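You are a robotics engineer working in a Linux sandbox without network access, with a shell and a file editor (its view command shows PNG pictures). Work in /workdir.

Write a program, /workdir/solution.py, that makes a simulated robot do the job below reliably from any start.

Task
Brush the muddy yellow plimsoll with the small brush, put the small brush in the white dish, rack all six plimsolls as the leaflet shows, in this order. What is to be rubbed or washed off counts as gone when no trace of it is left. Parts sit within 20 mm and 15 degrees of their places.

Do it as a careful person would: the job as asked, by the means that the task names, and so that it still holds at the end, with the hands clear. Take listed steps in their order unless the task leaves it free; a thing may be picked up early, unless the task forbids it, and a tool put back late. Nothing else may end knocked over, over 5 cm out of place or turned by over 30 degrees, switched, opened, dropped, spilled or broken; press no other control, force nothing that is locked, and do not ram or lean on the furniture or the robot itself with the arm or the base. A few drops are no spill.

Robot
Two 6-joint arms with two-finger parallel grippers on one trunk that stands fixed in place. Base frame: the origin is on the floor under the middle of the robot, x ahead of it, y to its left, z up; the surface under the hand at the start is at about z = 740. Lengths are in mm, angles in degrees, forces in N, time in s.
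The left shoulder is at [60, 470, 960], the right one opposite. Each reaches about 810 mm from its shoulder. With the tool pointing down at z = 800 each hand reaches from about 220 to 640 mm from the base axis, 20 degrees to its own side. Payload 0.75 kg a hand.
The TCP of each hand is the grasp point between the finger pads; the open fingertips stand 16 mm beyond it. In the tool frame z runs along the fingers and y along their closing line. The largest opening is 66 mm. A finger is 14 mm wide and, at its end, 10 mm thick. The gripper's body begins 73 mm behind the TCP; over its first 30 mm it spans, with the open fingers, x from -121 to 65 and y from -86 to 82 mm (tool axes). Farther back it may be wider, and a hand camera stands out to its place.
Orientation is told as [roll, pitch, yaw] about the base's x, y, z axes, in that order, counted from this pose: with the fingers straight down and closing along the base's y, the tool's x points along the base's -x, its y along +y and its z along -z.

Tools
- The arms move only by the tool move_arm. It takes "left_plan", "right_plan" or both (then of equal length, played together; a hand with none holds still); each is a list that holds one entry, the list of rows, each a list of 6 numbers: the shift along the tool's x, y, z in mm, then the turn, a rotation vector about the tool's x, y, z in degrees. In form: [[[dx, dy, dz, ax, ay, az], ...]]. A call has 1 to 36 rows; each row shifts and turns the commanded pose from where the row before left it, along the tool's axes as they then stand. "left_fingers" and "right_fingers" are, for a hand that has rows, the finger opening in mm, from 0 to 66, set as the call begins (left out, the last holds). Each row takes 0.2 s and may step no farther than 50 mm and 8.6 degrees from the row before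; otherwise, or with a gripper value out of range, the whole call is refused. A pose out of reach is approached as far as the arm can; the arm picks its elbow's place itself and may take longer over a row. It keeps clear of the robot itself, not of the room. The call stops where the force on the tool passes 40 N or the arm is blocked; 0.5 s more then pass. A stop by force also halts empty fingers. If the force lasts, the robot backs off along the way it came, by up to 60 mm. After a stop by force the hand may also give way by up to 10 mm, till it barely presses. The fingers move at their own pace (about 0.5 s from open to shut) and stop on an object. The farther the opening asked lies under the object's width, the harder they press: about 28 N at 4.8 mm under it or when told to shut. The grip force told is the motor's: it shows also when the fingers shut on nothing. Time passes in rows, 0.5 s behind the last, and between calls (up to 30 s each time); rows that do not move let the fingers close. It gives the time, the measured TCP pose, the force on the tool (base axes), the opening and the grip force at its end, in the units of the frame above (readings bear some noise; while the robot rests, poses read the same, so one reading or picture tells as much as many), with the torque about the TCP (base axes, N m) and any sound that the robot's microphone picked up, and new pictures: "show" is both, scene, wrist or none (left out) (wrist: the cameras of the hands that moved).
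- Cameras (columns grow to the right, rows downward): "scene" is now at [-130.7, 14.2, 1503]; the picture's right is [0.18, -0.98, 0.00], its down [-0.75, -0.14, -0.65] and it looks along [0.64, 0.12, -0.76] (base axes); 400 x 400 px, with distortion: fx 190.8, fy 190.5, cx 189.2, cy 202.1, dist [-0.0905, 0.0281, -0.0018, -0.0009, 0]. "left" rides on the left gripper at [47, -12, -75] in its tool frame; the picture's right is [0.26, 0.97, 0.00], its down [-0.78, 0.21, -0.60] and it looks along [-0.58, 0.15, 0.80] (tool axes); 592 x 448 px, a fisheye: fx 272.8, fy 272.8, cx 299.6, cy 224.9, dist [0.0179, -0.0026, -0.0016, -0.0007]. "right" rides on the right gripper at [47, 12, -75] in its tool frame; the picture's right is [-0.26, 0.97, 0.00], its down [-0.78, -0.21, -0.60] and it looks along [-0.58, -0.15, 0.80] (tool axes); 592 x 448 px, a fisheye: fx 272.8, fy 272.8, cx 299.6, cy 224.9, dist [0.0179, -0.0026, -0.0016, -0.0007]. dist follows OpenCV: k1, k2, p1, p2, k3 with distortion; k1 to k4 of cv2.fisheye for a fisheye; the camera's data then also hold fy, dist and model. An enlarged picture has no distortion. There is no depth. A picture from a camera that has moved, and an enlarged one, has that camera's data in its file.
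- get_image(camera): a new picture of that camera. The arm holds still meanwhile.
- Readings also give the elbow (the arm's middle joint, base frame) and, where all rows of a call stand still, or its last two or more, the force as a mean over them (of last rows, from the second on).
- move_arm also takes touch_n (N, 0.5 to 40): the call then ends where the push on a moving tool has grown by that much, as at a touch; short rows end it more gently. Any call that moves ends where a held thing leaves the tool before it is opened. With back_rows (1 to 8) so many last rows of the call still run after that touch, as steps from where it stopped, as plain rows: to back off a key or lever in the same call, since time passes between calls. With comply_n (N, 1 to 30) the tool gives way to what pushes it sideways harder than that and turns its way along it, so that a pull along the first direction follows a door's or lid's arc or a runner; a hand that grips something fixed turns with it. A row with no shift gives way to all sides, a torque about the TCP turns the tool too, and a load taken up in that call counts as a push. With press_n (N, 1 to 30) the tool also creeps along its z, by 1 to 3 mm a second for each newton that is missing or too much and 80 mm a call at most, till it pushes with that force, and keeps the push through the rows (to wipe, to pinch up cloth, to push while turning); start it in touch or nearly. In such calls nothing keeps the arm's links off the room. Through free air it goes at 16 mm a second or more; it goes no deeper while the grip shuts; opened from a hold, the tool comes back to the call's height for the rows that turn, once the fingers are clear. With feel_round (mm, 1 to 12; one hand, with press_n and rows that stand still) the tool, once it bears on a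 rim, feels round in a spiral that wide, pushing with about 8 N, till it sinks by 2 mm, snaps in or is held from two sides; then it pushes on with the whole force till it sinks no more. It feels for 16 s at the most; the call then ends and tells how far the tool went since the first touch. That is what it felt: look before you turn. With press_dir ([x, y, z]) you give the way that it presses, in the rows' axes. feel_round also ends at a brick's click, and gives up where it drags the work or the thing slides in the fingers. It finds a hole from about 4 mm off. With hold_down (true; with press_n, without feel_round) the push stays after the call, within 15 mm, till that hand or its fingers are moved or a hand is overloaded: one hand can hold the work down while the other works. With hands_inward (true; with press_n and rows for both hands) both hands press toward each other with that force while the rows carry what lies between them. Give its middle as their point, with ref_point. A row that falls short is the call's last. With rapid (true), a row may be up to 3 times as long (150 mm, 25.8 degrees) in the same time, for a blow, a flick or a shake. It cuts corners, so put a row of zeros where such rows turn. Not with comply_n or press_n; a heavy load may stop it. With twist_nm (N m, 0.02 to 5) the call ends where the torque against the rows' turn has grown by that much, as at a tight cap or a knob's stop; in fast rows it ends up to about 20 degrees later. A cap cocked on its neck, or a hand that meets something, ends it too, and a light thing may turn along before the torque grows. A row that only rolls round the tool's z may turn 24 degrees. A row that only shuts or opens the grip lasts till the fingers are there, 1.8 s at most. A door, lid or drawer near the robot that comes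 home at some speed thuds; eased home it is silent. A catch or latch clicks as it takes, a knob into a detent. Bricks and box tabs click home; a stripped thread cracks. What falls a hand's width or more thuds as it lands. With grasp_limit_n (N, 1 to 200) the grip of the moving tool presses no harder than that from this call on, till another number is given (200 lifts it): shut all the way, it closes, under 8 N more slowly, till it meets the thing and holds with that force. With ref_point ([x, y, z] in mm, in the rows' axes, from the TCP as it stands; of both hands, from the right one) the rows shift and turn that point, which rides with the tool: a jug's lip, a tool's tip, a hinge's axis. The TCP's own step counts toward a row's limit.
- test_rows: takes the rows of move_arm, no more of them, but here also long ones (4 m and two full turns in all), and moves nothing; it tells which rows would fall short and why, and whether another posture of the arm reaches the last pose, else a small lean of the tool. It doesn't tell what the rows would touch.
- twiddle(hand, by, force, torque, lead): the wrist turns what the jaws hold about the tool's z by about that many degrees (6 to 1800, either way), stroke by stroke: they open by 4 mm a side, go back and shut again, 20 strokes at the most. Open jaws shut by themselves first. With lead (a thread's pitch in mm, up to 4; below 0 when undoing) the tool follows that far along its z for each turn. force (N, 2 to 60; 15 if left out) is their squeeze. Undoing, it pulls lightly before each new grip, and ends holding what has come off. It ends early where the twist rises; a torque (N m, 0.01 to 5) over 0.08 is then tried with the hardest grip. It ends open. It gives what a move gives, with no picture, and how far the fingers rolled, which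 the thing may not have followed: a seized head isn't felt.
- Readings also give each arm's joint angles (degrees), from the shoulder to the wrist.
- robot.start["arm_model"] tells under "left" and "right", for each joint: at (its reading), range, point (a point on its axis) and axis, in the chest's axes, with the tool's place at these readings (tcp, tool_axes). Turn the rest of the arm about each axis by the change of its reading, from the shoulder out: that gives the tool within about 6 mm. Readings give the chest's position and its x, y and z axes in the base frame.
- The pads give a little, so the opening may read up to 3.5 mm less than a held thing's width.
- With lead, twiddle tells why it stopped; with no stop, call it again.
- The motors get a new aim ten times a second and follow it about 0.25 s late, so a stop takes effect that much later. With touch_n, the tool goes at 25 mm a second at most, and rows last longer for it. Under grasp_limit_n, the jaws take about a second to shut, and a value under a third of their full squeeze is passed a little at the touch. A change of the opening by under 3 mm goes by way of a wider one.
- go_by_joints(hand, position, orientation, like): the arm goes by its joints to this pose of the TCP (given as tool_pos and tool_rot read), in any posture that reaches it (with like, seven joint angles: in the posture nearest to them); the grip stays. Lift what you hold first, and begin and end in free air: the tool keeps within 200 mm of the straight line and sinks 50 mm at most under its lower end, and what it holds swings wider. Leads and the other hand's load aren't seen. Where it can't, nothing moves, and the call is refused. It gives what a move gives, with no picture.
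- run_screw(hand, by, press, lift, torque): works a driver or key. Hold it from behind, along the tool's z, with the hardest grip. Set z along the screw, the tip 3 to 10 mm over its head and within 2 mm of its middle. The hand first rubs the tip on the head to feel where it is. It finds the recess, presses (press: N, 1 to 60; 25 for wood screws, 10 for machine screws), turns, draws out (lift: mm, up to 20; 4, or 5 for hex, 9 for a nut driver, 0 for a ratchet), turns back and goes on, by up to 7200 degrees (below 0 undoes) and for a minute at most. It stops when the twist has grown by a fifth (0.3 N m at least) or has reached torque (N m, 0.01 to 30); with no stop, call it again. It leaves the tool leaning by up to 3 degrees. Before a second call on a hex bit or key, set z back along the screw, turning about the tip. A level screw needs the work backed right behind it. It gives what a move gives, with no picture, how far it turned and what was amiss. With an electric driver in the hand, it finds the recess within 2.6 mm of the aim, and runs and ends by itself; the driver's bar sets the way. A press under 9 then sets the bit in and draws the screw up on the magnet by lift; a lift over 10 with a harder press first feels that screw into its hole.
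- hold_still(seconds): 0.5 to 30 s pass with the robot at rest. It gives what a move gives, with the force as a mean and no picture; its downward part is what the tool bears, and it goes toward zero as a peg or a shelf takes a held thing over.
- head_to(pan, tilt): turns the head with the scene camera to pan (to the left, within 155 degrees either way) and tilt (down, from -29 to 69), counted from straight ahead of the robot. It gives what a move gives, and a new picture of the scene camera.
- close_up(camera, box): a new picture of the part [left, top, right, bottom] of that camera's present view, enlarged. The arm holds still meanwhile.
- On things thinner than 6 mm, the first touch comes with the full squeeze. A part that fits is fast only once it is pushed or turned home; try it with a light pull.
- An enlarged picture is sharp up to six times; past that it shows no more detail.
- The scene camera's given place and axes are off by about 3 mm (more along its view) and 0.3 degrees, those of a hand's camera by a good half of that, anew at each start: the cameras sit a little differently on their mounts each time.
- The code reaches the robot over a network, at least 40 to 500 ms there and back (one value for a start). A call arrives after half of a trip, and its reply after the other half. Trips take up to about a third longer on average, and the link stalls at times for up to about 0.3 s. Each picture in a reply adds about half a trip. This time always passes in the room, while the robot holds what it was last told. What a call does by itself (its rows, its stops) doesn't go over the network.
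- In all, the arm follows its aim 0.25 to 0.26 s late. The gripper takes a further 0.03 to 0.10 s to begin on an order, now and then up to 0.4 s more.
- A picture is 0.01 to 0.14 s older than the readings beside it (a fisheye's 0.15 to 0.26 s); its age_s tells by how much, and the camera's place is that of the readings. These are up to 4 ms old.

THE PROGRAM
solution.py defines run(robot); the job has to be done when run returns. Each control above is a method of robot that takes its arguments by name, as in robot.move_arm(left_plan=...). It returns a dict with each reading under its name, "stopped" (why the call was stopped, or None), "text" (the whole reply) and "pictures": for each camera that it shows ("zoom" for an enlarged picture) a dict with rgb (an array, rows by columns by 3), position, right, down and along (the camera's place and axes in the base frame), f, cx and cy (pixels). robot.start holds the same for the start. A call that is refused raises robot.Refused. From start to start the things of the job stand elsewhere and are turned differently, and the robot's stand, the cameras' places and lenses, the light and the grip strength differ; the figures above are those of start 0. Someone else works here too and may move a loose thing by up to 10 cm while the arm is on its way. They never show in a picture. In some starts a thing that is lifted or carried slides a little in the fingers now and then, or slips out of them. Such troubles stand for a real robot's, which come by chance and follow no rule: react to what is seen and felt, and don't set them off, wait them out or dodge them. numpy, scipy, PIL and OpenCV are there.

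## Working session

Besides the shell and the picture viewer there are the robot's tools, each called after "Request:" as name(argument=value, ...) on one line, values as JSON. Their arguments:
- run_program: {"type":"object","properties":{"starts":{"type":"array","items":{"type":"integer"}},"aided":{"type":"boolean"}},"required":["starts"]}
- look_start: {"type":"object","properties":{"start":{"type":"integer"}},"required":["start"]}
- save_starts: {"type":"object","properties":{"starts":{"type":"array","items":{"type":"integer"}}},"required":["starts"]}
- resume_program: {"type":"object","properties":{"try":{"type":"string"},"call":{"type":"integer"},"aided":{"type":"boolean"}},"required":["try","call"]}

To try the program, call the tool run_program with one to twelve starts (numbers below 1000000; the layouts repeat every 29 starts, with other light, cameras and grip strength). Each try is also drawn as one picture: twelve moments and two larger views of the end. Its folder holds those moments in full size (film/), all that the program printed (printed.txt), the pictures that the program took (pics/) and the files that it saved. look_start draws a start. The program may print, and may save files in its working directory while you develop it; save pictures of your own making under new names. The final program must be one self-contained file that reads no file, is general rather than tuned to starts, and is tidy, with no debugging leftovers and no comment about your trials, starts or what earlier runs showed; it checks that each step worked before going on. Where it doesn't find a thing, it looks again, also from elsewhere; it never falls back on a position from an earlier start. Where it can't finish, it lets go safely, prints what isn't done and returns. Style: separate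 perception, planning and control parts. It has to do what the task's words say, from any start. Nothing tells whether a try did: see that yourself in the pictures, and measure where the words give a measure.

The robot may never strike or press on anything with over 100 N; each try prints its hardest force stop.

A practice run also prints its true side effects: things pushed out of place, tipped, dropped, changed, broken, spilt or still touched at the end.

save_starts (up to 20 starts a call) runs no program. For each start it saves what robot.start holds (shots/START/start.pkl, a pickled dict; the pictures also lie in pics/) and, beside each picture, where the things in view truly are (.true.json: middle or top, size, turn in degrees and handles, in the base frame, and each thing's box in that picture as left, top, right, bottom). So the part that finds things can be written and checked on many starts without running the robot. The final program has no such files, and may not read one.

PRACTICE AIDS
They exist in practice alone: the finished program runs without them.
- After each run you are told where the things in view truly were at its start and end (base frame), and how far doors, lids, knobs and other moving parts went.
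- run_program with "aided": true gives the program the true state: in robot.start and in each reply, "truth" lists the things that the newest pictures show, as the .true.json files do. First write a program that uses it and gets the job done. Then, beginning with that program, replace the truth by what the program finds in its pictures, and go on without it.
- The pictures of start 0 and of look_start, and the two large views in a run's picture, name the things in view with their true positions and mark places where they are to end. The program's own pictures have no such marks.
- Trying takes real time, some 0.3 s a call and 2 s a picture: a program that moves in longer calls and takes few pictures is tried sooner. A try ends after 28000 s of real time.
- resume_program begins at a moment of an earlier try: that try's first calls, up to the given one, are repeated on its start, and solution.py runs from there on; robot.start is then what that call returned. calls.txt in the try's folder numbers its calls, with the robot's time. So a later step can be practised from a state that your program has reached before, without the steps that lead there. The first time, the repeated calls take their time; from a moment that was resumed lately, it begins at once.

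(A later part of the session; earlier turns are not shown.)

```bash
cd /workdir; cat src/p3_perception.py
```

```text
# =============================================================================
# Perception: pictures
# =============================================================================

TABLE_COLOUR = np.array([100.0, 78.0, 64.0])


def ramp(value, low, high):
    return np.clip((value - low) / (high - low), 0, 1).astype(np.float32)


def tints_of(rgb):
    """How much each pixel looks like each material, from 0 to 1, with the table as white balance."""
    rgb = cv2.GaussianBlur(rgb.astype(np.float32), (0, 0), 0.7) + 1
    r, g, b = np.moveaxis(rgb, -1, 0)
    table = (abs(r / g - 1.32) < 0.17) & (abs(g / b - 1.27) < 0.17) & (r > 55) & (r < 170)
    if table.mean() > 0.03:
        gain = TABLE_COLOUR / np.median(rgb[table], axis=0)
        r, g, b = np.moveaxis(rgb * (gain / gain[1] * np.clip(gain[1], 0.8, 1.3)), -1, 0)
    value = np.maximum(np.maximum(r, g), b) + 25
    hue = (g - b) / np.maximum(r - b, 1)
    return {"red": ramp((r - np.maximum(g, b)) / value, 0.22, 0.58) * ramp(hue, 0.42, 0.3),
            "yellow": ramp((np.minimum(r, g) - b) / value, 0.15, 0.6),
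            "blue": ramp((b - np.maximum(r, g)) / value, 0, 0.33),
            "steel": ramp((g - r) / value, -0.13, 0.02) * ramp(g, 0, 110),
            "wood": ramp((r - b) / value, 0.33, 0.5) * ramp(abs(hue - 0.44), 0.24, 0.14),
            "white": ramp(np.minimum(np.minimum(r, g), b), 90, 160),
            "table": ramp(abs((r - b) / value - 0.27), 0.16, 0.1) * ramp(r, 190, 160)}


def sample(image, pixels, outside=0):
    """An image's values at any array of pixel positions."""
    flat_pixels = pixels.reshape(-1, 2).astype(np.float32)
    padded = np.pad(flat_pixels, ((0, -len(flat_pixels) % 512 + 512), (0, 0))).reshape(-1, 512, 2)
    values = cv2.remap(image, padded, None, cv2.INTER_LINEAR, borderValue=outside)
    return values.reshape(-1, *image.shape[2:])[:len(flat_pixels)].reshape(pixels.shape[:-1] + image.shape[2:])


def pose_read(reply, hand):
    pose = shift(*reply[f"{hand}_tool_pos"])
    pose[:3, :3] = Rotation.from_euler("xyz", reply[f"{hand}_tool_rot"], degrees=True).as_matrix()
    return pose @ POINTING_DOWN


class Stance:
    """What the motors of one arm read."""

    def __init__(self, reply, hand):
        self.tool = pose_read(reply, hand)
        self.opening = float(reply[f"{hand}_gripper_width"])
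        self.force = np.array(reply[f"{hand}_ft_force"], float)
        self.joints = np.delete(np.array(reply[f"{hand}_joint angles"], float), 2)
        finer = joints_for(hand, self.tool)
        if finer is not None and abs(finer - self.joints).max() < 0.5:
            self.joints = finer
        self.remainder = inverse(tool_at(hand, self.joints)) @ self.tool


class View:
    """One picture, its lens, and how the arms stood when it was taken."""

    def __init__(self, camera, picture, stances):
        self.camera, self.rgb, self.stances = camera, picture["rgb"], dict(stances)
        self.pose = shift(*picture["position"])
        self.pose[:3, :3] = np.array([picture["right"], picture["down"], picture["along"]]).T
        self.focal = np.array([picture["f"], picture.get("fy", picture["f"])])
        self.centre = np.array([picture["cx"], picture["cy"]])
        self.fisheye = picture.get("model") == "fisheye"
        self.distortion = picture.get("dist")
        self.tints = tints_of(self.rgb)
        self.covered = np.zeros(self.rgb.shape[:2], np.float32)

    def pixels(self, points):
        """Where points, told in the camera's frame, show in the picture."""
        xy, depth, k = points[..., :2], points[..., 2:], self.distortion
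        if self.fisheye:
            off = np.linalg.norm(xy, axis=-1, keepdims=True) + 1e-9
            angle = np.arctan2(off, depth)
            return xy / off * angle * np.polyval([*k[3::-1], 1], angle ** 2) * self.focal + self.centre
        xy = xy / np.maximum(depth, 1e-3)
        if k is not None:
            xy = xy * np.polyval([k[1], k[0], 1], (xy ** 2).sum(-1, keepdims=True))
        return xy * self.focal + self.centre

    def cover(self, parts):
        """Blank out the robot's own parts, given as (pose in the camera's frame, solid)."""
        mask = np.zeros(self.rgb.shape[:2], np.uint8)
        for pose, solid in parts:
            corners = carry(pose, solid.corners)
            points = np.vstack([corners, (corners[:, None] / 2 + corners / 2).reshape(-1, 3)])
            points = points[unit(points)[:, Z] > (0.0 if self.fisheye else 0.3)]
            if len(points) > 2:
                outline = cv2.convexHull(np.clip(self.pixels(points), -9000, 9000).astype(np.int32))
                cv2.fillConvexPoly(mask, outline, 1)
        if self.fisheye:
            rows, columns = np.indices(mask.shape)
            mask[np.hypot(columns - self.centre[X], rows - self.centre[Y]) > 1.06 * self.focal[X]] = 1
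        self.covered = cv2.dilate(mask, np.ones((7, 7))).astype(np.float32)

    def find_edges(self, tint, points, outward, along, radius):
        """Seek the fall of a tint across expected edges: (in sight, found, pixels, directions)."""
        at = self.pixels(points)
        tangent = unit(self.pixels(points + unit(along) / 2) - at)
        normal = tangent[:, ::-1] * (-1, 1)
        normal *= np.sign((normal * (self.pixels(points + unit(outward) / 2) - at)).sum(1))[:, None]
        steps = np.arange(-radius - 3, radius + 4)
        line = at[:, None] + normal[:, None] * steps[:, None]
        value, covered = sample(self.tints[tint], line), sample(self.covered, line, 1) > 0
        fall = (value[:, 1:-5] / 2 + value[:, 2:-4] - value[:, 4:-2] - value[:, 5:-1] / 2) / 1.5
        fall[covered[:, 1:-5] | covered[:, 5:-1]] = 0
        steps = steps[3:-3]
        best = np.clip(np.argmax(fall * (1 - 0.4 * (steps / radius) ** 2), 1), 1, len(steps) - 2)
        before, peak, after = (fall[np.arange(len(at)), best + k] for k in (-1, 0, 1))
        offset = steps[best] + np.clip((before - after) / 2 / np.minimum(before - 2 * peak + after, -1e-6), -1, 1)
        in_sight = ~covered[:, radius + 1:radius + 6].any(1)
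        return in_sight, in_sight & (peak > 0.25), at + normal * offset[:, None], normal

    def score(self, marks, poses):
        """How well the picture bears out a shape's marks, for each of many poses in the camera's frame."""
        total = 0
        for tint, weight, points in marks:
            placed = np.einsum("nij,mj->nmi", poses[:, :3, :3], points) + poses[:, None, :3, 3]
            total = total + weight * sample(self.tints[tint], self.pixels(placed)).mean(1)
        return total


# =============================================================================
# Perception: the model of the room
# =============================================================================

@dataclass
class Thing:
    name: str
    shape: object
    anchor: np.ndarray      # rough pose, in the base frame or, while held, in the tool's
    hand: str = None        # the hand that holds it


@dataclass
class Fit:
    """The outcome of fitting the model to a picture."""
    values: np.ndarray
    spread: np.ndarray
    counts: dict            # per thing: outline points found, and expected in sight

    def share(self, name):
        found, expected = self.counts.get(name, (0, 0))
        return found / max(expected, 1)

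    def shows(self, name, least=0.55):
        return self.counts.get(name, (0, 0))[0] >= 25 and self.share(name) > least

    def lacks(self, name):
        return self.counts.get(name, (0, 0))[1] >= 40 and self.share(name) < 0.4


class World:
    """A Kalman filter over the things' poses, the scene camera's mount and the arms' errors.

    An arm has 18 values: joint offsets, the pose of its shoulder and of its camera's mount.
    """

    ARM_SPREAD = [1, 0.7, 0.7, 3, 3, 2] + [9, 6, 4, 0.5, 0.5, 0.5] + [1.7, 1.7, 1.5, 0.2, 0.2, 0.2]
    SCENE_SPREAD = [3, 3, 5, 0.35, 0.35, 0.35]
    JITTER = [0.5, 0.5, 0.5, 0.12, 0.12, 0.12]
    UNKNOWN, SET_DOWN = [15, 15, 0.4, 0.3, 0.3, 12], [4, 4, 0.6, 0.5, 0.5, 4]
    IN_HAND, NUDGED = [5, 1.5, 5, 3, 8, 3], [2.5, 2.5, 0, 0, 0, 2.5]
    DRIFT, SLIDE = [0.3, 0.3, 0, 0, 0, 0.3], [2, 0.3, 2, 0.7, 4, 0.7]

    def __init__(self):
        self.values, self.spread = np.zeros(0), np.zeros((0, 0))
        self.slots, self.things, self.stances = {}, {}, {}
        self.ground, self.mounts, self.last_seen = None, {}, {}
        self.reset("jitter", self.JITTER)
        self.reset("scene", self.SCENE_SPREAD)
        for hand in HANDS:
            self.reset(hand, self.ARM_SPREAD)

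    def reset(self, name, spread):
        if name not in self.slots:
            self.slots[name] = np.arange(len(spread)) + len(self.values)
            self.values, self.spread = np.pad(self.values, (0, len(spread))), np.pad(self.spread, (0, len(spread)))
        slot = self.slots[name]
        self.values[slot] = self.spread[slot] = self.spread[:, slot] = 0
        self.spread[slot, slot] = np.square(spread)

    def put(self, name, shape, anchor, spread, hand=None):
        self.things[name] = Thing(name, shape, anchor, hand)
        self.reset(name, spread)

    def note_ground(self):
        """The table is known to reach as far as things stand on it."""
        corners = np.vstack([carry(pose, solid.corners) for pose, solid in self.solids(self.things)])
        self.ground = prism(corners[:, :2], (0, 2 * TABLE_Z))

    def loosen(self, name, spread):
        """The thing may have moved by about so much."""
        self.spread[self.slots[name], self.slots[name]] += np.square(spread)

    def forget(self, name):
        self.last_seen[name] = self.pose(name)[:3, 3]
        del self.things[name]

    def held_by(self, hand):
        return next((name for name, thing in self.things.items() if thing.hand == hand), None)

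    # ---- poses

    def shoulder_error(self, hand, values):
        return nudge(SHOULDER[hand], values[self.slots[hand]][6:12]) @ inverse(SHOULDER[hand])

    def tool_for(self, hand, joints, values=None):
        """Where the tool truly is when the joints read so."""
        values = self.values if values is None else values
        return self.shoulder_error(hand, values) @ tool_at(hand, joints + values[self.slots[hand]][:6])

    def joints_for(self, hand, tool):
        """What the joints have to read for the tool to be truly there, or None."""
        joints = joints_for(hand, inverse(self.shoulder_error(hand, self.values)) @ tool)
        return None if joints is None else joints - self.values[self.slots[hand]][:6]

    def tool(self, hand, stances=None, values=None):
        stance = (stances or self.stances)[hand]
        return self.tool_for(hand, stance.joints, values) @ stance.remainder

    def grip(self, name, values=None):
        """A thing's pose in its parent frame: the tool's while held, else the base's."""
        return nudge(self.things[name].anchor, (self.values if values is None else values)[self.slots[name]])

    def pose(self, name, stances=None, values=None):
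        hand, pose = self.things[name].hand, self.grip(name, values)
        return self.tool(hand, stances, values) @ pose if hand else pose

    def camera(self, view, values=None):
        values = self.values if values is None else values
        pose = view.pose
        if view.camera in HANDS:
            mount = inverse(view.stances[view.camera].tool) @ pose
            pose = self.tool(view.camera, view.stances, values) @ nudge(mount, values[self.slots[view.camera]][12:])
        else:
            pose = pose @ nudge(np.eye(4), values[self.slots["scene"]])
        return nudge(pose, values[self.slots["jitter"]])

    def solids(self, names, stances=None, values=None):
        poses = {name: self.pose(name, stances, values) for name in names}
        return [(poses[name], solid) for name in names for solid in self.things[name].shape.solids]

    def arm_solids(self, hand, stances=None):
        stance, tool = (stances or self.stances)[hand], self.tool(hand, stances)
        return (finger_solids(tool, stance.opening) + [(tool, solid) for solid in HAND_BODY]
                + [(link, ARM_LINK) for link in arm_frames(hand, stance.joints)[:2]])

    def view(self, camera, picture):
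        view = View(camera, picture, self.stances)
        self.reset("jitter", self.JITTER)
        parts = []
        for hand in HANDS:
            solids = self.arm_solids(hand)
            parts += solids[:len(FINGERS)] if hand == camera else solids
        to_camera = inverse(self.camera(view))
        view.cover([(to_camera @ pose, solid) for pose, solid in parts])
        return view

    # ---- fitting

    def seen_from(self, view, names, values):
        to_camera = inverse(self.camera(view, values))
        return np.array([to_camera @ self.pose(name, view.stances, values) for name in names])

    def match(self, view, name, values, radius, solids):
        """A thing's outline points with the edges found for them, and how many should be in sight."""
        local = self.seen_from(view, [name], values)[0]
        pose, eye = self.pose(name, view.stances, values), self.camera(view, values)[:3, 3]
        rows, expected = [], 0
        for tint, points, outward, along in self.things[name].shape.edges(inverse(local)[:3, 3]):
            in_sight, found, pixels, normals = view.find_edges(
                tint, carry(local, points), outward @ local[:3, :3].T, along @ local[:3, :3].T, radius)
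            placed = carry(pose, points)
            for back, solid in solids:
                if in_sight.any():
                    in_sight[in_sight] = ~solid.hides(carry(back, eye), carry(back, placed[in_sight]))
            rows.append(np.c_[points, pixels, normals][found & in_sight])
            expected += int(in_sight.sum())
        return np.vstack(rows), expected

    def fit(self, view, names, radii, start=None):
        """Fit the cameras' errors and the named things to the picture's edges; changes nothing."""
        values = self.values.copy() if start is None else start
        prior = np.linalg.inv(self.spread)
        arms = {view.camera} | {self.things[name].hand for name in names} - {None}
        free = np.concatenate([self.slots[key] for key in ("jitter", *arms, *names)])
        for radius in radii:
            solids = {name: [(inverse(pose), solid) for pose, solid in self.solids([name], view.stances, values)]
                      for name in self.things}
            matches = [self.match(view, name, values, radius,
                                  [s for key in solids if key != name for s in solids[key]]) for name in names]
            rows = np.vstack([found for found, _ in matches])
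            owner = np.repeat(np.arange(len(names)), [len(found) for found, _ in matches])
            points, pixels, normals = np.c_[rows[:, :3], np.ones(len(rows))], rows[:, 3:5], rows[:, 5:]
            poses = self.seen_from(view, names, values)
            changes = np.array([self.seen_from(view, names, values + 0.01 * (np.arange(len(values)) == k)) - poses
                                for k in free]) / 0.01
            local = np.einsum("nij,nj->ni", poses[owner, :3], points)
            at = view.pixels(local)
            slope = np.stack([((view.pixels(local + 0.01 * e) - at) * normals).sum(1) / 0.01 for e in np.eye(3)], 1)
            jacobian = np.zeros((len(rows), len(values)))
            jacobian[:, free] = np.einsum("ni,knij,nj->nk", slope, changes[:, owner, :3], points)
            grain = np.hypot(1.0, 0.6 * view.focal[X] / np.linalg.norm(local, axis=1))
            misses, step = ((at - pixels) * normals).sum(1), np.zeros(len(values))
            for _ in range(4):
                left = misses + jacobian @ step
                weight = 1 / (1 + (left / (grain * radius / 4)) ** 2) / (2.5 * grain) ** 2
                information = prior + jacobian.T @ (jacobian * weight[:, None])
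                step = -np.linalg.solve(information, jacobian.T @ (weight * misses) + prior @ (values - self.values))
            values = values + step
        good = abs(misses + jacobian @ step) < 1.3 * grain
        counts = {name: (int(good[owner == k].sum()), matches[k][1]) for k, name in enumerate(names)}
        return Fit(values, np.linalg.inv(information), counts)

    def accept(self, fit):
        self.values, self.spread = fit.values, (fit.spread + fit.spread.T) / 2

    def observe(self, view, radii=(10, 7, 5, 4), start=None):
        """Take in a picture; things that it does not bear out are left as they were."""
        for name, thing in self.things.items():
            if thing.shape is not RACK:
                self.loosen(name, self.SLIDE if thing.hand else self.DRIFT)
        first = self.fit(view, list(self.things), radii, start)
        sound = [name for name in self.things if first.share(name) > 0.45]
        if sound:
            values = first.values.copy()
            for name in set(self.things) - set(sound):
                values[self.slots[name]] = self.values[self.slots[name]]
            second = self.fit(view, sound, radii[-2:], values)
            if sum(second.counts[name][0] for name in sound) >= 40:
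                self.accept(second)
            first.counts.update(second.counts)
        return first

    def calibrate(self, view):
        """Take in a hand's picture while its camera may still be degrees off; tells if that worked."""
        names = [name for name, thing in self.things.items() if thing.shape is not LEAFLET]
        camera, angles = self.camera(view), np.arange(-10, 10.1, 1.25)
        turns = [np.r_[0, 0, 0, camera[:3, :3] @ (a, b, c)] for a in angles for b in angles for c in (-4, 0, 4)]
        to_camera = np.array([inverse(nudge(camera, step)) for step in turns])
        scores = sum(view.score(self.things[name].shape.marks, to_camera @ self.pose(name, view.stances))
                     for name in names)
        start = self.values.copy()
        start[self.slots["jitter"]] = turns[np.argmax(scores)]
        trial = self.fit(view, names, (18, 14, 10, 7, 5, 4), start)
        found, expected = np.sum(list(trial.counts.values()), axis=0)
        if found < 150 or found < 0.55 * expected:
            return False
        self.observe(view, (5, 4), trial.values)
        return True

    # ---- searching

    def guesses(self, view, shape, rest, count):
        """The likeliest poses of a shape that lies as `rest` does, anywhere on that level."""
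        tint, anchor = shape.anchor[0], carry(rest, shape.anchor[1])
        to_camera = inverse(self.camera(view))
        xs, ys = np.meshgrid(np.arange(120, 1000, 6.0), np.arange(-700, 850, 6.0))
        spots = np.c_[xs.ravel(), ys.ravel(), np.full(xs.size, anchor[Z])]
        strength = sample(cv2.dilate(view.tints[tint], np.ones((3, 3))), view.pixels(carry(to_camera, spots)))
        spots = spots[strength > 0.45]
        spots = spots[::len(spots) // 3000 + 1]
        poses, scores = [], []
        for yaw in shape.yaws if len(spots) else ():
            turned = np.tile(turn(Z, yaw) @ rest, (len(spots), 1, 1))
            turned[:, :3, 3] += spots - carry(turn(Z, yaw), anchor)
            poses.append(turned)
            scores.append(view.score(shape.marks, to_camera @ turned))
        if not poses:
            return []
        poses, scores, best = np.concatenate(poses), np.concatenate(scores), []
        while len(best) < count and scores.max() > 0.15:
            best.append(poses[np.argmax(scores)])
            near = np.linalg.norm(poses[:, :3, 3] - best[-1][:3, 3], axis=1) < 25
            scores[near & (poses[:, :3, X] @ best[-1][:3, X] > 0.5)] = 0
        return best

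    def try_at(self, view, name, shape, pose, spread=UNKNOWN, hand=None):
        """The pose that a thing settles to from a guess, and its Fit; changes nothing."""
        saved = self.values.copy(), self.spread.copy(), dict(self.slots), dict(self.things)
        self.put(name, shape, pose, spread, hand)
        fit = self.fit(view, [name], (14, 10, 7, 5, 4))
        pose = self.grip(name, fit.values)
        self.values, self.spread, self.slots, self.things = saved
        return pose, fit

    def vacant(self, name, shape, pose):
        """Whether no other known thing takes up that place."""
        core = carry(pose, [solid.middle for solid in shape.solids])
        others = [key for key, thing in self.things.items() if key != name and thing.shape is not DISH]
        return all(solid.distance(carry(inverse(place), core)).min() > 0 for place, solid in self.solids(others))

    def search(self, view, name, shape, rests, least):
        """Seek a thing all over a picture; enters it if that share of its outline is borne out."""
        best = None
        for rest in rests:
            for guess in self.guesses(view, shape, rest, 5):
                if self.vacant(name, shape, guess):
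                    pose, fit = self.try_at(view, name, shape, guess)
                    if fit.shows(name, least):
                        best, least = pose, fit.share(name)
        if best is not None:
            self.put(name, shape, best, self.SET_DOWN)
            self.accept(self.fit(view, [name], (5, 4)))
        return best is not None

    def search_in_hand(self, view, name):
        """Seek a held thing that has slid or swung between the fingers."""
        thing, best, least = self.things[name], None, 0.6
        grips = np.array([shift(x, 0, z) @ turn(Y, swing) @ self.grip(name)
                          for x, z, swing in grid(np.arange(-30, 31, 6), (-6, 0, 6, 12), np.arange(-70, 71, 7))])
        scores = view.score(thing.shape.marks, inverse(self.camera(view)) @ self.tool(thing.hand) @ grips)
        for guess in grips[np.argsort(-scores)[:40:8]]:
            grip, fit = self.try_at(view, name, thing.shape, guess, self.IN_HAND, thing.hand)
            if fit.shows(name, least):
                best, least = grip, fit.share(name)
        if best is not None:
            self.put(name, thing.shape, best, self.IN_HAND, thing.hand)
            self.observe(view)
        return best is not None

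    # ---- mud

    def mud(self, view, name):
        """How brown the worst spot of a shoe's toe is: 1 is a trace that can just be told from clean."""
        shoe = self.things[name].shape
        x, y = np.meshgrid(np.arange(28, 72, 0.25), np.arange(-22, 22, 0.25))
        points = np.stack([x, y, griddata(shoe.toe[:, :2], shoe.toe[:, Z], (x, y), fill_value=13)], -1)
        toe = sample(view.rgb, view.pixels(carry(self.seen_from(view, [name], self.values)[0], points)))
        r, g, b = np.moveaxis(cv2.GaussianBlur(toe.astype(np.float32), (0, 0), 2) + 4, -1, 0)
        cap = (x > 58.5) & (np.hypot(x - 55, y + 4 * shoe.side) < 14)
        canvas = (x > 34) & (x < 53) & (abs(y + shoe.side) < 18)
        brown = cv2.GaussianBlur(np.log(r / g), (0, 0), 3)[cap]
        dull = cv2.GaussianBlur(ndimage.grey_opening(b / g, 13), (0, 0), 3)[canvas & (g < np.percentile(g[canvas], 70))]
        self.debug = toe, np.ptp(np.percentile(brown, (25, 98))), np.ptp(np.percentile(dull, (25, 98)))
        return max(np.ptp(np.percentile(brown, (25, 98))) / 0.014, np.ptp(np.percentile(dull, (25, 98))) / 0.07)
```

```bash
cd /workdir; cat src/p4a_planning.py
```

```text
# =============================================================================
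# Planning: grasps, places and paths
# =============================================================================

JOINT_LOW = np.array([-170, -90, 30, -130, 18, -170])
JOINT_HIGH = np.array([170, 66, 160, 130, 120, 170])
LEANS = (0, 10, -10, 20, -20, 30, -30, 40, -40)
HOVER = 70.0
DETOUR = 3.0        # the cost of setting a thing down on the way
STROKE = 17.0       # how far the brush goes to either side
PLAY = 16.0         # by how much the fingers are wider than what they come down on
PARKED = {"left": shift(250, 600, 1080) @ POINTING_DOWN, "right": shift(250, -560, 1080) @ POINTING_DOWN}


def raised(pose, height):
    return shift(z=height) @ pose


def hand_points(opening):
    return np.vstack([finger_points(opening), BODY_SKIN])


def grasps_of(shape, leans=LEANS):
    """(cost, tool pose in the thing's frame): across its width, leaning along its length."""
    grasps = [(cost + (lean / 25) ** 2, shift(*point) @ turn(Y, lean) @ turn(Z, flip) @ POINTING_DOWN)
              for cost, point in shape.holds for lean in leans for flip in (0, 180)]
    return [(cost, grasp) for cost, grasp in grasps
            if min(solid.distance(carry(grasp, BODY_SKIN)).min() for solid in shape.solids) > 6]


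class Obstacles:
    """A snapshot of placed solids above the table."""

    def __init__(self, parts):
        self.parts = [(inverse(pose), solid) for pose, solid in parts]
        corners = [carry(pose, solid.corners) for pose, solid in parts]
        self.low = np.array([c.min(0) for c in corners]).reshape(-1, 3)
        self.high = np.array([c.max(0) for c in corners]).reshape(-1, 3)

    def distance(self, pose, points, enough=30.0):
        """The least distance of the placed points from any solid, up to what is enough."""
        points = carry(pose, points)
        low, high, least = self.low - enough, self.high + enough, enough
        for k in np.flatnonzero(((low < points.max(0)) & (high > points.min(0))).all(1)):
            back, solid = self.parts[k]
            near = points[((points > low[k]) & (points < high[k])).all(1)]
            least = solid.distance(carry(back, near)).min(initial=least)
        return least

    def clearance(self, pose, points, enough=30.0):
        """The same, and from the table, whose level is known better."""
        return min(self.distance(pose, points, enough), 2 * ((points @ pose[Z, :3]).min() + pose[Z, 3] - TABLE_Z))


@dataclass
class Place:
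    """A pose for a thing, in the frame of the thing that it goes on or into."""
    base: str
    pose: np.ndarray
    cost: float = 0.0
    stroke: float = 0.0     # how far the thing is to be moved to and fro there, along its length

    def where(self, world):
        return world.pose(self.base) @ self.pose


@dataclass
class Leg:
    """One hand takes a thing, with the tool at `grasp` in the thing's frame, to a goal or to a stop on the way."""
    hand: str
    grasp: np.ndarray
    place: Place
    cost: float
    final: bool


class Planner:
    def __init__(self, world):
        self.world = world

    def obstacles(self, but=(), arm=None):
        parts = self.world.solids([name for name in self.world.things if name not in but])
        return Obstacles(parts + (self.world.arm_solids(arm) if arm else []))

    def reach(self, hand, tool):
        """The joint readings for a tool pose, or None where the arm would be near a limit."""
        joints = self.world.joints_for(hand, tool)
        return joints if joints is not None and (joints > JOINT_LOW).all() and (joints < JOINT_HIGH).all() else None

    # ---- grasps

    def strain(self, hand, tool):
        """A cost for being at a pose and above it with a stretched arm; infinite out of reach."""
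        low = self.reach(hand, tool)
        high = None if low is None else self.reach(hand, raised(tool, HOVER))
        if high is None or abs(high - low).max() > 45:
            return np.inf
        return sum(np.interp(q[2], (30, 50), (1, 0)) + np.interp(q[4], (18, 35), (1, 0)) for q in (low, high)) / 2

    @staticmethod
    def tightness(tool, points, obstacles):
        """A cost for coming down to a pose with open fingers; infinite where the hand would touch."""
        room = 12.0
        for height in (0, 20, 40):
            room = obstacles.clearance(raised(tool, height), points, room)
            if room <= 2:
                return np.inf
        return ((12 - room) / 4) ** 2

    def options(self, name):
        """(cost, hand, grasp) for each way to hold a thing; the first is the present one, if it is held."""
        thing = self.world.things[name]
        present = [(0, thing.hand, inverse(self.world.grip(name)))] if thing.hand else []
        return present + [(cost, hand, grasp) for cost, grasp in grasps_of(thing.shape) for hand in HANDS]

    def costs(self, name, options, pose, obstacles, wanted=None):
        """The cost of each option, or of the wanted ones, with the thing at a pose."""
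        points = hand_points(self.world.things[name].shape.width + PLAY)
        costs = np.full(len(options), np.inf)
        for k in range(len(options)) if wanted is None else np.flatnonzero(wanted):
            cost, hand, grasp = options[k]
            costs[k] = cost / 2 + self.strain(hand, pose @ grasp)
            if np.isfinite(costs[k]):
                costs[k] += self.tightness(pose @ grasp, points, obstacles)
        return costs

    def taking(self, name, options):
        """The cost of each option with the thing where it is."""
        if self.world.things[name].hand:
            return np.r_[0, np.full(len(options) - 1, np.inf)]
        return self.costs(name, options, self.world.pose(name), self.obstacles([name]))

    def leaving(self, name, options, place, wanted=None):
        """The cost of each option with the thing at a place."""
        obstacles = self.obstacles([name] if place.base == "rack" else [name, place.base])
        poses = [place.where(self.world) @ shift(x=end) for end in {-place.stroke, place.stroke}]
        return place.cost + np.max([self.costs(name, options, pose, obstacles, wanted) for pose in poses], axis=0)

    def next_leg(self, name, goals):
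        """The first leg of the cheapest way to one of the goals: straight there, or by way of a stop."""
        def cheapest(costs, place, final):
            k = np.argmin(costs)
            return Leg(*options[k][1:], place, costs[k], final)

        options = self.options(name)
        taking = self.taking(name, options)
        best = min((cheapest(taking + self.leaving(name, options, goal, taking < np.inf), goal, True) for goal in goals),
                   key=lambda leg: leg.cost)
        if best.cost < taking.min() + DETOUR + 1:
            return best
        leaving = np.min([self.leaving(name, options, goal) for goal in goals[::len(goals) // 12 + 1]], axis=0)
        for stop in self.free_places(name):
            if best.cost <= taking.min() + leaving.min() + DETOUR + 2 * stop.cost + 1:
                break
            there = self.leaving(name, options, stop, np.minimum(taking, leaving) < best.cost - DETOUR)
            leg = cheapest(taking + there + (there + leaving).min() + DETOUR, stop, False)
            best = min(best, leg, key=lambda leg: leg.cost)
        return best

    # ---- free places

    def free_places(self, name):
        """Roomy places between the arms, on the table or on the rack, the best first."""
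        shape, rack, ground = self.world.things[name].shape, self.world.pose("rack"), self.world.ground
        obstacles, places = self.obstacles([name]), []
        for x, y, yaw in grid(np.arange(200, 600, 25), np.arange(-200, 201, 25), np.arange(-180, 180, 22.5)):
            pose = flat(x, y, TABLE_Z, yaw)
            if ground.distance(carry(pose, shape.skin)).max() < 0:
                room = min(obstacles.distance(raised(pose, height), shape.skin, 28) for height in (0, 40))
                if room > 12:
                    places.append(Place("rack", inverse(rack) @ pose, (28 - room) / 28 + abs(y) / 400))
        beside = self.obstacles([name, "rack"])
        for y, yaw, flip in grid(np.arange(-200, 201, 25), (-40, -20, 0, 20, 40), (0, 180)):
            pose = flat(0, y, RACK.TOP, yaw + flip)
            if name in PLIMSOLLS and abs((rack @ pose)[Y, 3]) < 120 and beside.distance(rack @ pose, shape.skin) > 20:
                places.append(Place("rack", pose, 1 + abs(yaw) / 80))
        return sorted(places, key=lambda place: place.cost)

    # ---- paths

    def lifted(self, hand, tool, height, drawn_in):
        """Joints for the tool at least so high and drawn in towards the shoulder, further if need be."""
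        inward = unit((SHOULDER[hand][:3, 3] - tool[:3, 3]) * (1, 1, 0))
        for far in np.arange(drawn_in, drawn_in + 160, 20):
            joints = self.reach(hand, shift(*inward * far) @ raised(tool, max(0, height - tool[Z, 3])))
            if joints is not None:
                return joints
        return None

    def line(self, hand, goal):
        """Joint waypoints that take the tool straight to a pose."""
        start = self.world.tool(hand)
        far, turned = gap(start, goal)
        parts = np.linspace(0, 1, int(max(far / 10, turned / 4)) + 2)[1:]
        path = [self.world.joints_for(hand, blend(start, goal, part)) for part in parts]
        if any(joints is None for joints in path):
            raise Trouble(f"the {hand} hand can't reach that far")
        return path

    def bulk(self, hand, opening):
        """Points on a hand and its load, in the tool's frame."""
        held = self.world.held_by(hand)
        load = [carry(self.world.grip(held), self.world.things[held].shape.skin)] if held else []
        return np.vstack([hand_points(opening), *load])

    def way_up(self, hand, but=()):
        """The nearest pose that the hand and its load can slide to and rise from; None if there is none."""
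        tool, points = self.world.tool(hand), self.bulk(hand, self.world.stances[hand].opening)
        obstacles = self.obstacles([self.world.held_by(hand), *but])
        snug = min(obstacles.distance(tool, points), 2) - 2
        offsets = np.unique(np.r_[-24:25:6, -132:133:12])
        for x, y, yaw in sorted(grid(offsets, offsets, np.arange(-80, 81, 20)), key=np.linalg.norm):
            aside = nudge(tool, np.array([x, y, 0, 0, 0, yaw]))
            parts = np.linspace(0, 1, int(np.linalg.norm((x, y, yaw)) / 5) + 2)[1:]
            if (all(obstacles.distance(raised(aside, height), points, 4) > 2 for height in (24, 8, 16, 34, 46, 60))
                    and np.isfinite(self.strain(hand, aside))
                    and all(obstacles.distance(blend(tool, aside, part), points, 4) > snug for part in parts)):
                return aside
        return None

    def route(self, hand, goal, opening):
        """Joint waypoints that take the hand and its load to a pose, clear of everything."""
        world = self.world
        start, first, last = world.tool(hand), world.stances[hand].joints, self.reach(hand, goal)
        if last is None:
            raise Trouble(f"the {hand} hand can't reach that far")
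        points, obstacles = self.bulk(hand, opening), self.obstacles([world.held_by(hand)], other(hand))
        ends = [(tool[:3, 3], obstacles.clearance(tool, points) - 3) for tool in (start, goal)]

        def spare(path):
            least = np.inf
            for a, b in zip([first] + path, path):
                for joints in np.linspace(a, b, int((abs(b - a) / (2, 2, 2, 5, 4, 6)).max()) + 2)[1:]:
                    tool = world.tool_for(hand, joints)
                    needed = min(22, *(room + np.linalg.norm(tool[:3, 3] - end) / 8 for end, room in ends))
                    least = min(least, obstacles.clearance(tool, points) - needed)
                    if least < -12:
                        return least
            return least

        paths = [[last]]
        for drawn_in, height in itertools.product((0, 70, 150), (870, 910, 950, 1000, 1060)):
            out, back = (self.lifted(hand, tool, height, drawn_in) for tool in (start, goal))
            paths += [[joints for joints in via if joints is not None] + [last] for via in ([out], [back], [out, back])]
        best, most = None, -12
        for path in paths:
            room = spare(path)
            if room >= 0:
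                return path
            if room > most:
                best, most = path, room
        if best is None:
            raise Trouble(f"no clear path was found for the {hand} hand")
        return best

    # ---- looking

    def lookouts(self, hand, point):
        """Tool poses from which the hand's camera sees a point, each from another side."""
        towards = (point - SHOULDER[hand][:3, 3]) * (1, 1, 0)
        bearing = np.degrees(np.arctan2(towards[Y], towards[X]))
        spot = SHOULDER[hand][:3, 3] + unit(towards) * np.clip(np.linalg.norm(towards) - 60, 300, 500)
        return [flat(spot[X], spot[Y], height, bearing + yaw) @ POINTING_DOWN
                for height, yaw in ((960, 0), (925, 50), (925, -50))]

    def viewpoint(self, hand, name, points):
        """A tool pose near the present one from which the hand's camera looks down on points of a thing."""
        world, opening = self.world, self.world.stances[hand].opening
        tool, points, best = world.tool(hand), carry(world.pose(name), points), (np.inf, None)
        held = world.held_by(hand)
        own = finger_solids(np.eye(4), opening) + [(world.grip(held), s) for s in world.things[held].shape.solids]
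        others = world.solids(set(world.things) - {name, held})
        for x, y, z in grid(np.arange(-100, 101, 25), np.arange(-100, 101, 25), (0, 35)):
            pose = shift(x, y, z) @ tool
            camera = pose @ world.mounts[hand]
            sight = unit(points.mean(0) - camera[:3, 3])
            cost = 2 + sight[Z] - sight @ camera[:3, Z] + np.hypot(x, y) / 1000
            rim = np.vstack([points + 12 * np.r_[side, 0] for side in compass(4)])
            if cost < best[0] and self.reach(hand, pose) is not None and not any(
                    solid.hides(carry(inverse(place), camera[:3, 3]), carry(inverse(place), rim)).any()
                    for place, solid in others + [(pose @ place, solid) for place, solid in own]):
                best = cost, pose
        if best[1] is None:
            raise Trouble(f"the {hand} camera can't get a clear view of the {name}")
        return best[1]

    # ---- brushing

    def brushing_places(self, name, slope, roll, bearings):
        """Places for the brush flat on a shoe's toe, where its strokes stay clear of all else."""
        shoe, obstacles = self.world.things[name].shape, self.obstacles([name, "brush"])
        tilt = turn(Y, slope) @ turn(X, roll)
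        height = ((shoe.toe[shoe.toe[:, X] > 34] - shoe.TOE_MIDDLE) @ tilt[:3, Z]).max()
        places = [Place(name, shift(*shoe.TOE_MIDDLE) @ tilt @ flat(0, 0, height, bearing),
                        abs(np.cos(np.radians(bearing))), STROKE) for bearing in bearings]
        return [place for place in places if all(
            obstacles.clearance(place.where(self.world) @ shift(end, 0, -3), BRUSH.skin) > 6
            for end in (-STROKE, 0, STROKE))]
```

```bash
cd /workdir; cat src/p4b_pushing.py; cat src/p6_job.py
```

```text
# =============================================================================
# Planning: pushing a thing to where the fingers have room to take it
# =============================================================================

class Chart:
    """Distances to the obstacles on a lattice round a spot on the table, to try many positions at once."""

    CELL, SPAN, MARGIN, LEVELS, FAR, ARM = 2.0, 66, 110, 130, 14.0, 590.0

    def __init__(self, frame, parts):
        self.frame = frame
        across = np.arange(-self.SPAN - self.MARGIN, self.SPAN + self.MARGIN + 1, dtype=np.float32) * self.CELL
        axes = across, across, np.arange(self.LEVELS, dtype=np.float32) * self.CELL
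        field = np.full([len(axis) for axis in axes], self.FAR, np.float32)
        for pose, solid in parts:
            corners = carry(inverse(frame) @ pose, solid.corners)
            cut = tuple(slice(*np.searchsorted(axis, (low - self.FAR, high + self.FAR)))
                        for axis, low, high in zip(axes, corners.min(0), corners.max(0)))
            x, y, z = np.ix_(*(axis[part] for axis, part in zip(axes, cut)))
            faces = (solid.faces @ inverse(pose) @ frame).astype(np.float32)
            field[cut] = np.minimum(field[cut], reduce(np.maximum, (a * x + b * y + d + c * z for a, b, c, d in faces)))
        self.field = np.ascontiguousarray(np.moveaxis(field.clip(-self.FAR) * 4, 2, 0).round(), np.int8)
        self.from_above = np.minimum.accumulate(self.field[::-1])[::-1]
        self.stations = np.stack(np.meshgrid(*[across[self.MARGIN:-self.MARGIN]] * 2, [0], indexing="ij"), -1)[:, :, 0]

    def room(self, points, field, every=1):
        """The clearance of the points, when shifted to each station, or to every few."""
        x, y, z = np.round(points / self.CELL).astype(int).T
        inside = (np.maximum(abs(x), abs(y)) <= self.MARGIN) & (z < self.LEVELS)
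        windows = sliding_window_view(field, self.stations.shape[:2], axis=(1, 2))[..., ::every, ::every]
        return windows[z[inside].clip(0), x[inside] + self.MARGIN, y[inside] + self.MARGIN].min(0) / np.float32(4)

    def spare_reach(self, tool, every=1):
        """By how much the nearer arm is long enough for a tool pose, when shifted to each station."""
        wrist = carry(raised(tool, HOVER / 2), (0, 0, -WRIST_TO_TCP))
        shoulders = carry(inverse(self.frame), [SHOULDER[hand][:3, 3] for hand in HANDS]) - wrist
        x, y = self.stations[::every, :1, X], self.stations[:1, ::every, Y]
        return self.ARM - np.sqrt(np.minimum(*((x - a) ** 2 + (y - b) ** 2 + c ** 2 for a, b, c in shoulders)))

    def cells(self, xy):
        return tuple(np.clip(np.round(xy / self.CELL).astype(int) + self.SPAN, 0, 2 * self.SPAN).T)


@dataclass
class Push:
    """The tool comes down at `start` and goes straight to `end`; the thing should then be at `outcome`."""
    hand: str
    opening: float
    start: np.ndarray
    end: np.ndarray
    outcome: np.ndarray


class PushPlanner:
    """Tries thousands of straight fingertip pushes in a model of sliding, a few pushes ahead.

    A state is the thing's x, y and turn (radians) in the chart's frame; points of the plane are complex.
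    """

    TURNS, STEP, STEPS, TOUCH_Z, FRICTION = 48, 3.0, 28, 31.0, 0.7
    LOST = 400.0

    def __init__(self, planner, name):
        world = planner.world
        self.planner, self.shape, self.random = planner, world.things[name].shape, np.random.default_rng(0)
        frame = flat(*world.pose(name)[:2, 3], TABLE_Z, yaw_of(world.pose("rack")))
        self.chart = Chart(frame, world.solids([key for key in world.things if key != name]))
        self.state = np.array([0, 0, np.radians(yaw_of(inverse(frame) @ world.pose(name)))])
        self.sides = compass(24) @ (1, 1j)
        self.bounds = (self.shape.skin[:, :2] @ compass(24).T).max(0)
        self.gyration = 0.75 * self.bounds.max()
        self.map_attitudes()
        self.map_prospects(world.ground)

    def map_attitudes(self):
        """Ways to hold the hand: where each can be, and the outlines of its fingers at the thing's height."""
        self.attitudes, tips, rooms = [], [], []
        leans = [(X, 0)] + list(itertools.product((X, Y), (-45, -30, -15, 15, 30, 45)))
        for (axis, lean), yaw, opening, low in itertools.product(leans, (0, 90, 180, 270), (0, 20, 57), (6, 18)):
            tool = turn(axis, lean) @ turn(Z, yaw) @ POINTING_DOWN
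            tool = raised(tool, low - carry(tool, finger_points(opening))[:, Z].min())
            points, fingers = carry(tool, hand_points(opening)), np.split(carry(tool, finger_points(opening)), 2)
            grazes = any(abs(finger[:, Z].min() - self.TOUCH_Z) < 7 for finger in fingers)
            within = self.chart.spare_reach(tool) > 0
            if within.any() and not grazes and carry(tool, BODY_SKIN)[:, Z].min() > 52:
                self.attitudes.append((tool, opening, abs(lean) / 15))
                rooms.append([np.where(within, self.chart.room(points, field), 0)
                              for field in (self.chart.from_above, self.chart.field)])
                lows = [finger[finger[:, Z] < self.TOUCH_Z, :2] for finger in fingers]
                tips.append([low[np.argmax(low @ compass(8).T, 0)] @ (1, 1j) if len(low) else np.full(8, 1e4 + 0j)
                             for low in lows])
        self.tips, (self.room_above, self.room_beside) = np.array(tips), np.moveaxis(rooms, 1, 0)

    def map_prospects(self, ground):
        """For each state: the thing's clearance, and how far it would have to slide to be taken with ease."""
        chart, points = self.chart, hand_points(self.shape.width + PLAY)
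        on_table = ground.distance(carry(chart.frame, chart.stations)) < 15
        on_table[[0, -1]] = on_table[:, [0, -1]] = False
        grasps, fits, prospects = grasps_of(self.shape, (0, -25, 25)), [], []
        for yaw in np.arange(self.TURNS) * 360 / self.TURNS:
            fits.append(np.where(on_table, chart.room(carry(turn(Z, yaw), self.shape.skin), chart.field), -chart.FAR))
            prospect = self.LOST
            for cost, grasp in grasps:
                tool = turn(Z, yaw) @ grasp
                room, spare = chart.room(carry(tool, points), chart.from_above, 3), chart.spare_reach(tool, 3)
                effort = 3 * (cost + chart.FAR - room) + np.maximum(30 - spare, 0) / 3
                prospect = np.minimum(prospect, np.where((spare > 0) & (room > 4), effort, self.LOST))
            prospects.append(prospect)
        self.fits = np.array(fits)
        free = ndimage.maximum_filter(self.fits, (1, 3, 3))[:, ::3, ::3] > -1
        steps = (np.moveaxis(np.indices((3, 3, 3)), 0, -1) - 1) * (2 * np.pi * self.gyration / self.TURNS, 6, 6)
        prospect = np.array(prospects)
        for _ in range(40):
            prospect = ndimage.grey_erosion(np.where(free, prospect, self.LOST),
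                                            structure=-np.linalg.norm(steps, axis=-1), mode="wrap")
        self.prospect = ndimage.gaussian_filter(np.minimum(prospect, ndimage.minimum_filter(prospect, 5) + 30), 0.8,
                                                mode="wrap")

    def look_up(self, at, angle):
        """The clearance and the prospect of states."""
        turns, cells = angle * self.TURNS / (2 * np.pi), self.chart.cells(np.c_[at.real, at.imag])
        return (self.fits[(np.round(turns).astype(int) % self.TURNS, *cells)],
                ndimage.map_coordinates(self.prospect, [turns, *np.divide(cells, 3)], order=1, mode="grid-wrap"))

    def nearest(self, tips):
        """Of each row of points in the thing's frame, the one nearest to it: point, distance, outward normal."""
        heights = (tips[..., None] * self.sides.conj()).real - self.bounds
        rows, first = np.arange(len(tips)), heights.max(-1).argmin(-1)
        return tips[rows, first], heights[rows, first].max(-1), self.sides[heights[rows, first].argmax(-1)]

    def sample(self, state, count=5000):
        """Pushes that begin just clear of the thing: attitude, start, direction, and the gap at the start."""
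        at, spin = state[X] + 1j * state[Y], np.exp(1j * state[2])
        around = (self.random.uniform(-1, 1, (100 * count, 2)) * (self.bounds[[0, 6]] + 55)) @ (1, 1j)
        start = np.round((at + spin * around) / self.chart.CELL) * self.chart.CELL
        attitude = self.random.integers(len(self.attitudes), size=len(start))
        room = self.room_above[(attitude, *self.chart.cells(np.c_[start.real, start.imag]))]
        keep = np.flatnonzero((room > 2) & (np.maximum(abs(start.real), abs(start.imag)) < 130))
        keep = keep[np.argsort(self.random.random(len(keep)) * room[keep])][:12 * count]
        attitude, start = attitude[keep], start[keep]
        _, clear, outward = self.nearest((self.tips[attitude].reshape(-1, 16) + start[:, None] - at) / spin)
        bearing = np.angle(-outward * spin) + self.random.uniform(-0.9, 0.9, len(start))
        way = np.exp(1j * np.round(bearing / (np.pi / 8)) * np.pi / 8)
        keep = np.flatnonzero((clear > 2) & (clear < 9))[:count]
        return attitude[keep], start[keep], way[keep], clear[keep]

    def yielding(self, tips, way):
        """How a thing shifts and turns, in its own frame, to get out of the way of a finger."""
        point, clear, outward = self.nearest(tips)
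        lever, inward = 1j * point, -outward
        force = (way - lever * (way * lever.conj()).real / (self.gyration ** 2 + abs(lever) ** 2)) / inward
        force = inward * (1 + 1j * np.clip(force.imag / np.maximum(force.real, 1e-3), -self.FRICTION, self.FRICTION))
        spin = (force * lever.conj()).real / self.gyration ** 2
        amount = np.maximum(-clear, 0) / np.maximum(((force + lever * spin) / inward).real, 0.4)
        return force * amount, spin * amount

    def outcomes(self, state):
        """Rows of: cost, prospect, the state reached, attitude, and the hand's first and last x and y."""
        attitude, start, way, clear = self.sample(state)
        at, angle = np.full(len(start), state[X] + 1j * state[Y]), np.full(len(start), state[2])
        room = self.room_above[(attitude, *self.chart.cells(np.c_[start.real, start.imag]))]
        risk = np.array([cost for _, _, cost in self.attitudes])[attitude] + 2 * np.maximum(6 - clear, 0)
        least, alive, rows = np.minimum(self.look_up(at, angle)[0] - 1, 0.5), np.ones(len(start), bool), []
        for length in self.STEP * np.arange(1, self.STEPS + 1):
            hand = start + way * length
            for finger in (0, 1):
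                spin = np.exp(1j * angle)
                moved, turned = self.yielding((self.tips[attitude, finger] + (hand - at)[:, None]) / spin[:, None],
                                              way / spin)
                at, angle = at + moved * spin, angle + turned
            room = np.minimum(room, self.room_beside[(attitude, *self.chart.cells(np.c_[hand.real, hand.imag]))])
            fits, prospect = self.look_up(at, angle)
            alive &= (room > 2) & (fits > least) & (np.maximum(abs(hand.real), abs(hand.imag)) < 130)
            swing = abs(angle - state[2]) * self.gyration
            cost = 4 + risk + 2.5 * np.maximum(7 - room, 0) + length / 12 + swing / 6
            rows.append(np.c_[cost, prospect, at.real, at.imag, angle, attitude, start.real, start.imag,
                              hand.real, hand.imag][alive & (abs(at - state[X] - 1j * state[Y]) + swing > 10)])
        return np.vstack(rows)

    def push_for(self, row):
        """The Push that a row of outcomes stands for, or None if no arm can make it."""
        frame, (tool, opening, _) = self.chart.frame, self.attitudes[int(row[5])]
        start, end = frame @ shift(*row[6:8]) @ tool, frame @ shift(*row[8:10]) @ tool
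        strain, hand = min((self.planner.strain(hand, start) + self.planner.strain(hand, end), hand) for hand in HANDS)
        outcome = frame @ flat(*row[2:4], 0, np.degrees(row[4]))
        return Push(hand, opening, start, end, outcome) if np.isfinite(strain) else None

    def plan(self, depth=3, breadth=6):
        """The first push of the most promising series."""
        beam, best = [(0.0, self.state, None)], (np.inf, None)
        for _ in range(depth):
            ahead = []
            for spent, state, first in beam:
                rows, kept = self.outcomes(state), []
                for row in rows[np.argsort(rows[:, 0] / 3 + rows[:, 1])][:4000]:
                    differs = all(np.linalg.norm((row[2:5] - k) * (1, 1, self.gyration)) > 14 for k in kept)
                    push = self.push_for(row) if differs and len(kept) < breadth else None
                    if push:
                        kept.append(row[2:5])
                        ahead.append((spent + row[0], row[2:5], first or push, row[1]))
            ahead.sort(key=lambda node: node[0] / 3 + node[3])
            if ahead and ahead[0][0] / 3 + ahead[0][3] < best[0]:
                best = ahead[0][0] / 3 + ahead[0][3], ahead[0][2]
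                print('   plan', best[0], ahead[0][0], ahead[0][3], ahead[0][1])
            if not ahead or ahead[0][3] < 12:
                break
            beam = [node[:3] for node in ahead[:breadth]]
        return best[1]

# =============================================================================
# The job
# =============================================================================

MUDDY = "left yellow plimsoll"
TOUCHES = (15, 0), (22, 0), (15, 9), (15, -9)       # the brush's slope towards the toe, and its roll
GOALS = {"brush": [Place("dish", flat(0, 0, DISH_FLOOR, yaw)) for yaw in (0, 180)],
         **{name: [Place("rack", RACK.place_of(shoe))] for name, shoe in PLIMSOLLS.items()}}


class Job:
    def __init__(self, robot):
        self.robot, self.world = robot, World()
        self.planner = Planner(self.world)
        self.motion = Motion(robot, self.world, self.planner)
        self.lookout = Lookout(robot, self.world, self.planner, self.motion)
        self.handling = Handling(self.world, self.planner, self.motion, self.lookout)
        self.calibrated, self.rounds, self.clean_rounds = set(), 0, 0

    def steps(self):
        return ([("find everything", self.take_stock), ("brush the muddy plimsoll", self.brush_shoe),
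                 ("put the brush in the dish", partial(self.put_away, "brush"))]
                + [(f"rack the {name}", partial(self.put_away, name)) for name in PLIMSOLLS]
                + [("see that all is in its place", self.look_over)])

    def persist(self, step, tries=8):
        """Do a step; after trouble, take stock and go on with it from how things then are."""
        for attempt in range(tries):
            try:
                if attempt:
                    self.recover()
                step()
                return True
            except (Trouble, self.robot.Refused) as trouble:
                print("trouble:", trouble)
        return False

    def recover(self):
        for hand in HANDS:
            self.handling.withdraw(hand)
        self.take_stock()

    def loaded_hands(self):
        return [hand for hand in HANDS if self.world.held_by(hand)]

    def take_stock(self):
        """Know where everything is, and the arms' errors."""
        for hand in HANDS:
            if hand not in self.loaded_hands():
                self.motion.arms[hand].opening = FULLY_OPEN
                self.motion.park(hand)
        self.lookout.survey()
        if "rack" in self.lookout.missing():
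            raise Trouble("the rack was not found")
        for hand in set(HANDS) - self.calibrated:
            self.motion.park(other(hand))
            self.lookout.calibrate(hand)
            self.calibrated.add(hand)
        if set(self.lookout.missing()) - {"leaflet"}:
            self.lookout.roam(self.loaded_hands() or HANDS)
        if self.world.ground is None:
            self.world.note_ground()

    def make_room(self, name):
        """Push a thing, if need be, to where the fingers get round it."""
        for _ in range(10):
            if self.planner.taking(name, self.planner.options(name)).min() < 5:
                return
            push = PushPlanner(self.planner, name).plan()
            if push is None:
                return
            self.motion.park(other(push.hand))
            self.handling.push(name, push)

    def fetch(self, name, goals):
        """Get a thing into a hand that can bring it to one of the goals; returns that last leg."""
        for _ in range(4):
            self.make_room(name)
            leg = self.planner.next_leg(name, goals())
            if not np.isfinite(leg.cost):
                raise Trouble(f"no way was found to move the {name}")
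            self.motion.park(other(leg.hand))
            if not self.world.held_by(leg.hand):
                self.handling.pick(leg.hand, name, leg.grasp)
            if leg.final:
                return leg
            self.handling.place(leg.hand, name, leg.place)
        raise Trouble(f"the {name} gets no nearer to its place")

    def brush_shoe(self):
        """Brush in rounds, until the toe has looked clean after two of them running."""
        while self.clean_rounds < 2:
            if self.rounds > 8:
                raise Trouble("mud still shows on the plimsoll")
            leg = self.fetch("brush", lambda: self.planner.brushing_places(MUDDY, *TOUCHES[0], range(-180, 180, 15)))
            self.motion.travel(leg.hand, raised(self.handling.tool_for("brush", leg.place), 50))
            for slope, roll in TOUCHES:
                for place in self.planner.brushing_places(MUDDY, slope, roll, [yaw_of(leg.place.pose)]):
                    if np.isfinite(self.planner.leaving("brush", self.planner.options("brush")[:1], place)[0]):
                        self.handling.scrub(leg.hand, place, min(7 + 2 * (self.rounds - self.clean_rounds), 14))
            self.motion.slide(leg.hand, raised(self.world.tool(leg.hand), 35))
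            clean = self.lookout.mud(leg.hand, MUDDY) < 1
            self.rounds, self.clean_rounds = self.rounds + 1, self.clean_rounds + 1 if clean else 0

    def in_place(self, name):
        misses = [gap(goal.where(self.world), self.world.pose(name)) for goal in GOALS[name]]
        return not self.world.things[name].hand and any(far < 12 and turned < 10 for far, turned in misses)

    def put_away(self, name):
        for _ in range(3):
            if not self.in_place(name):
                leg = self.fetch(name, lambda: GOALS[name])
                self.handling.place(leg.hand, name, leg.place)
        if not self.in_place(name):
            raise Trouble(f"the {name} does not stay in its place")

    def look_over(self):
        """With the hands clear, see that everything is in its place, and put back what isn't."""
        for _ in range(3):
            self.take_stock()
            astray = sorted((name for name in GOALS if not self.in_place(name)),
                            key=lambda name: not self.world.things[name].hand)
            if not astray:
                return
            for name in astray:
                self.put_away(name)
        raise Trouble("things do not stay in their places")

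    def give_up(self):
        """Set down whatever is held, and take the hands out of the way."""
        for hand in HANDS:
            self.persist(partial(self.handling.set_aside, hand), 2)
            self.persist(partial(self.motion.park, hand), 2)


def run(robot):
    job = Job(robot)
    steps = job.steps()
    for done, (title, step) in enumerate(steps):
        if not job.persist(step):
            job.give_up()
            print("Not done:", "; ".join(title for title, _ in steps[done:]))
            return
    print("The job is done.")
```

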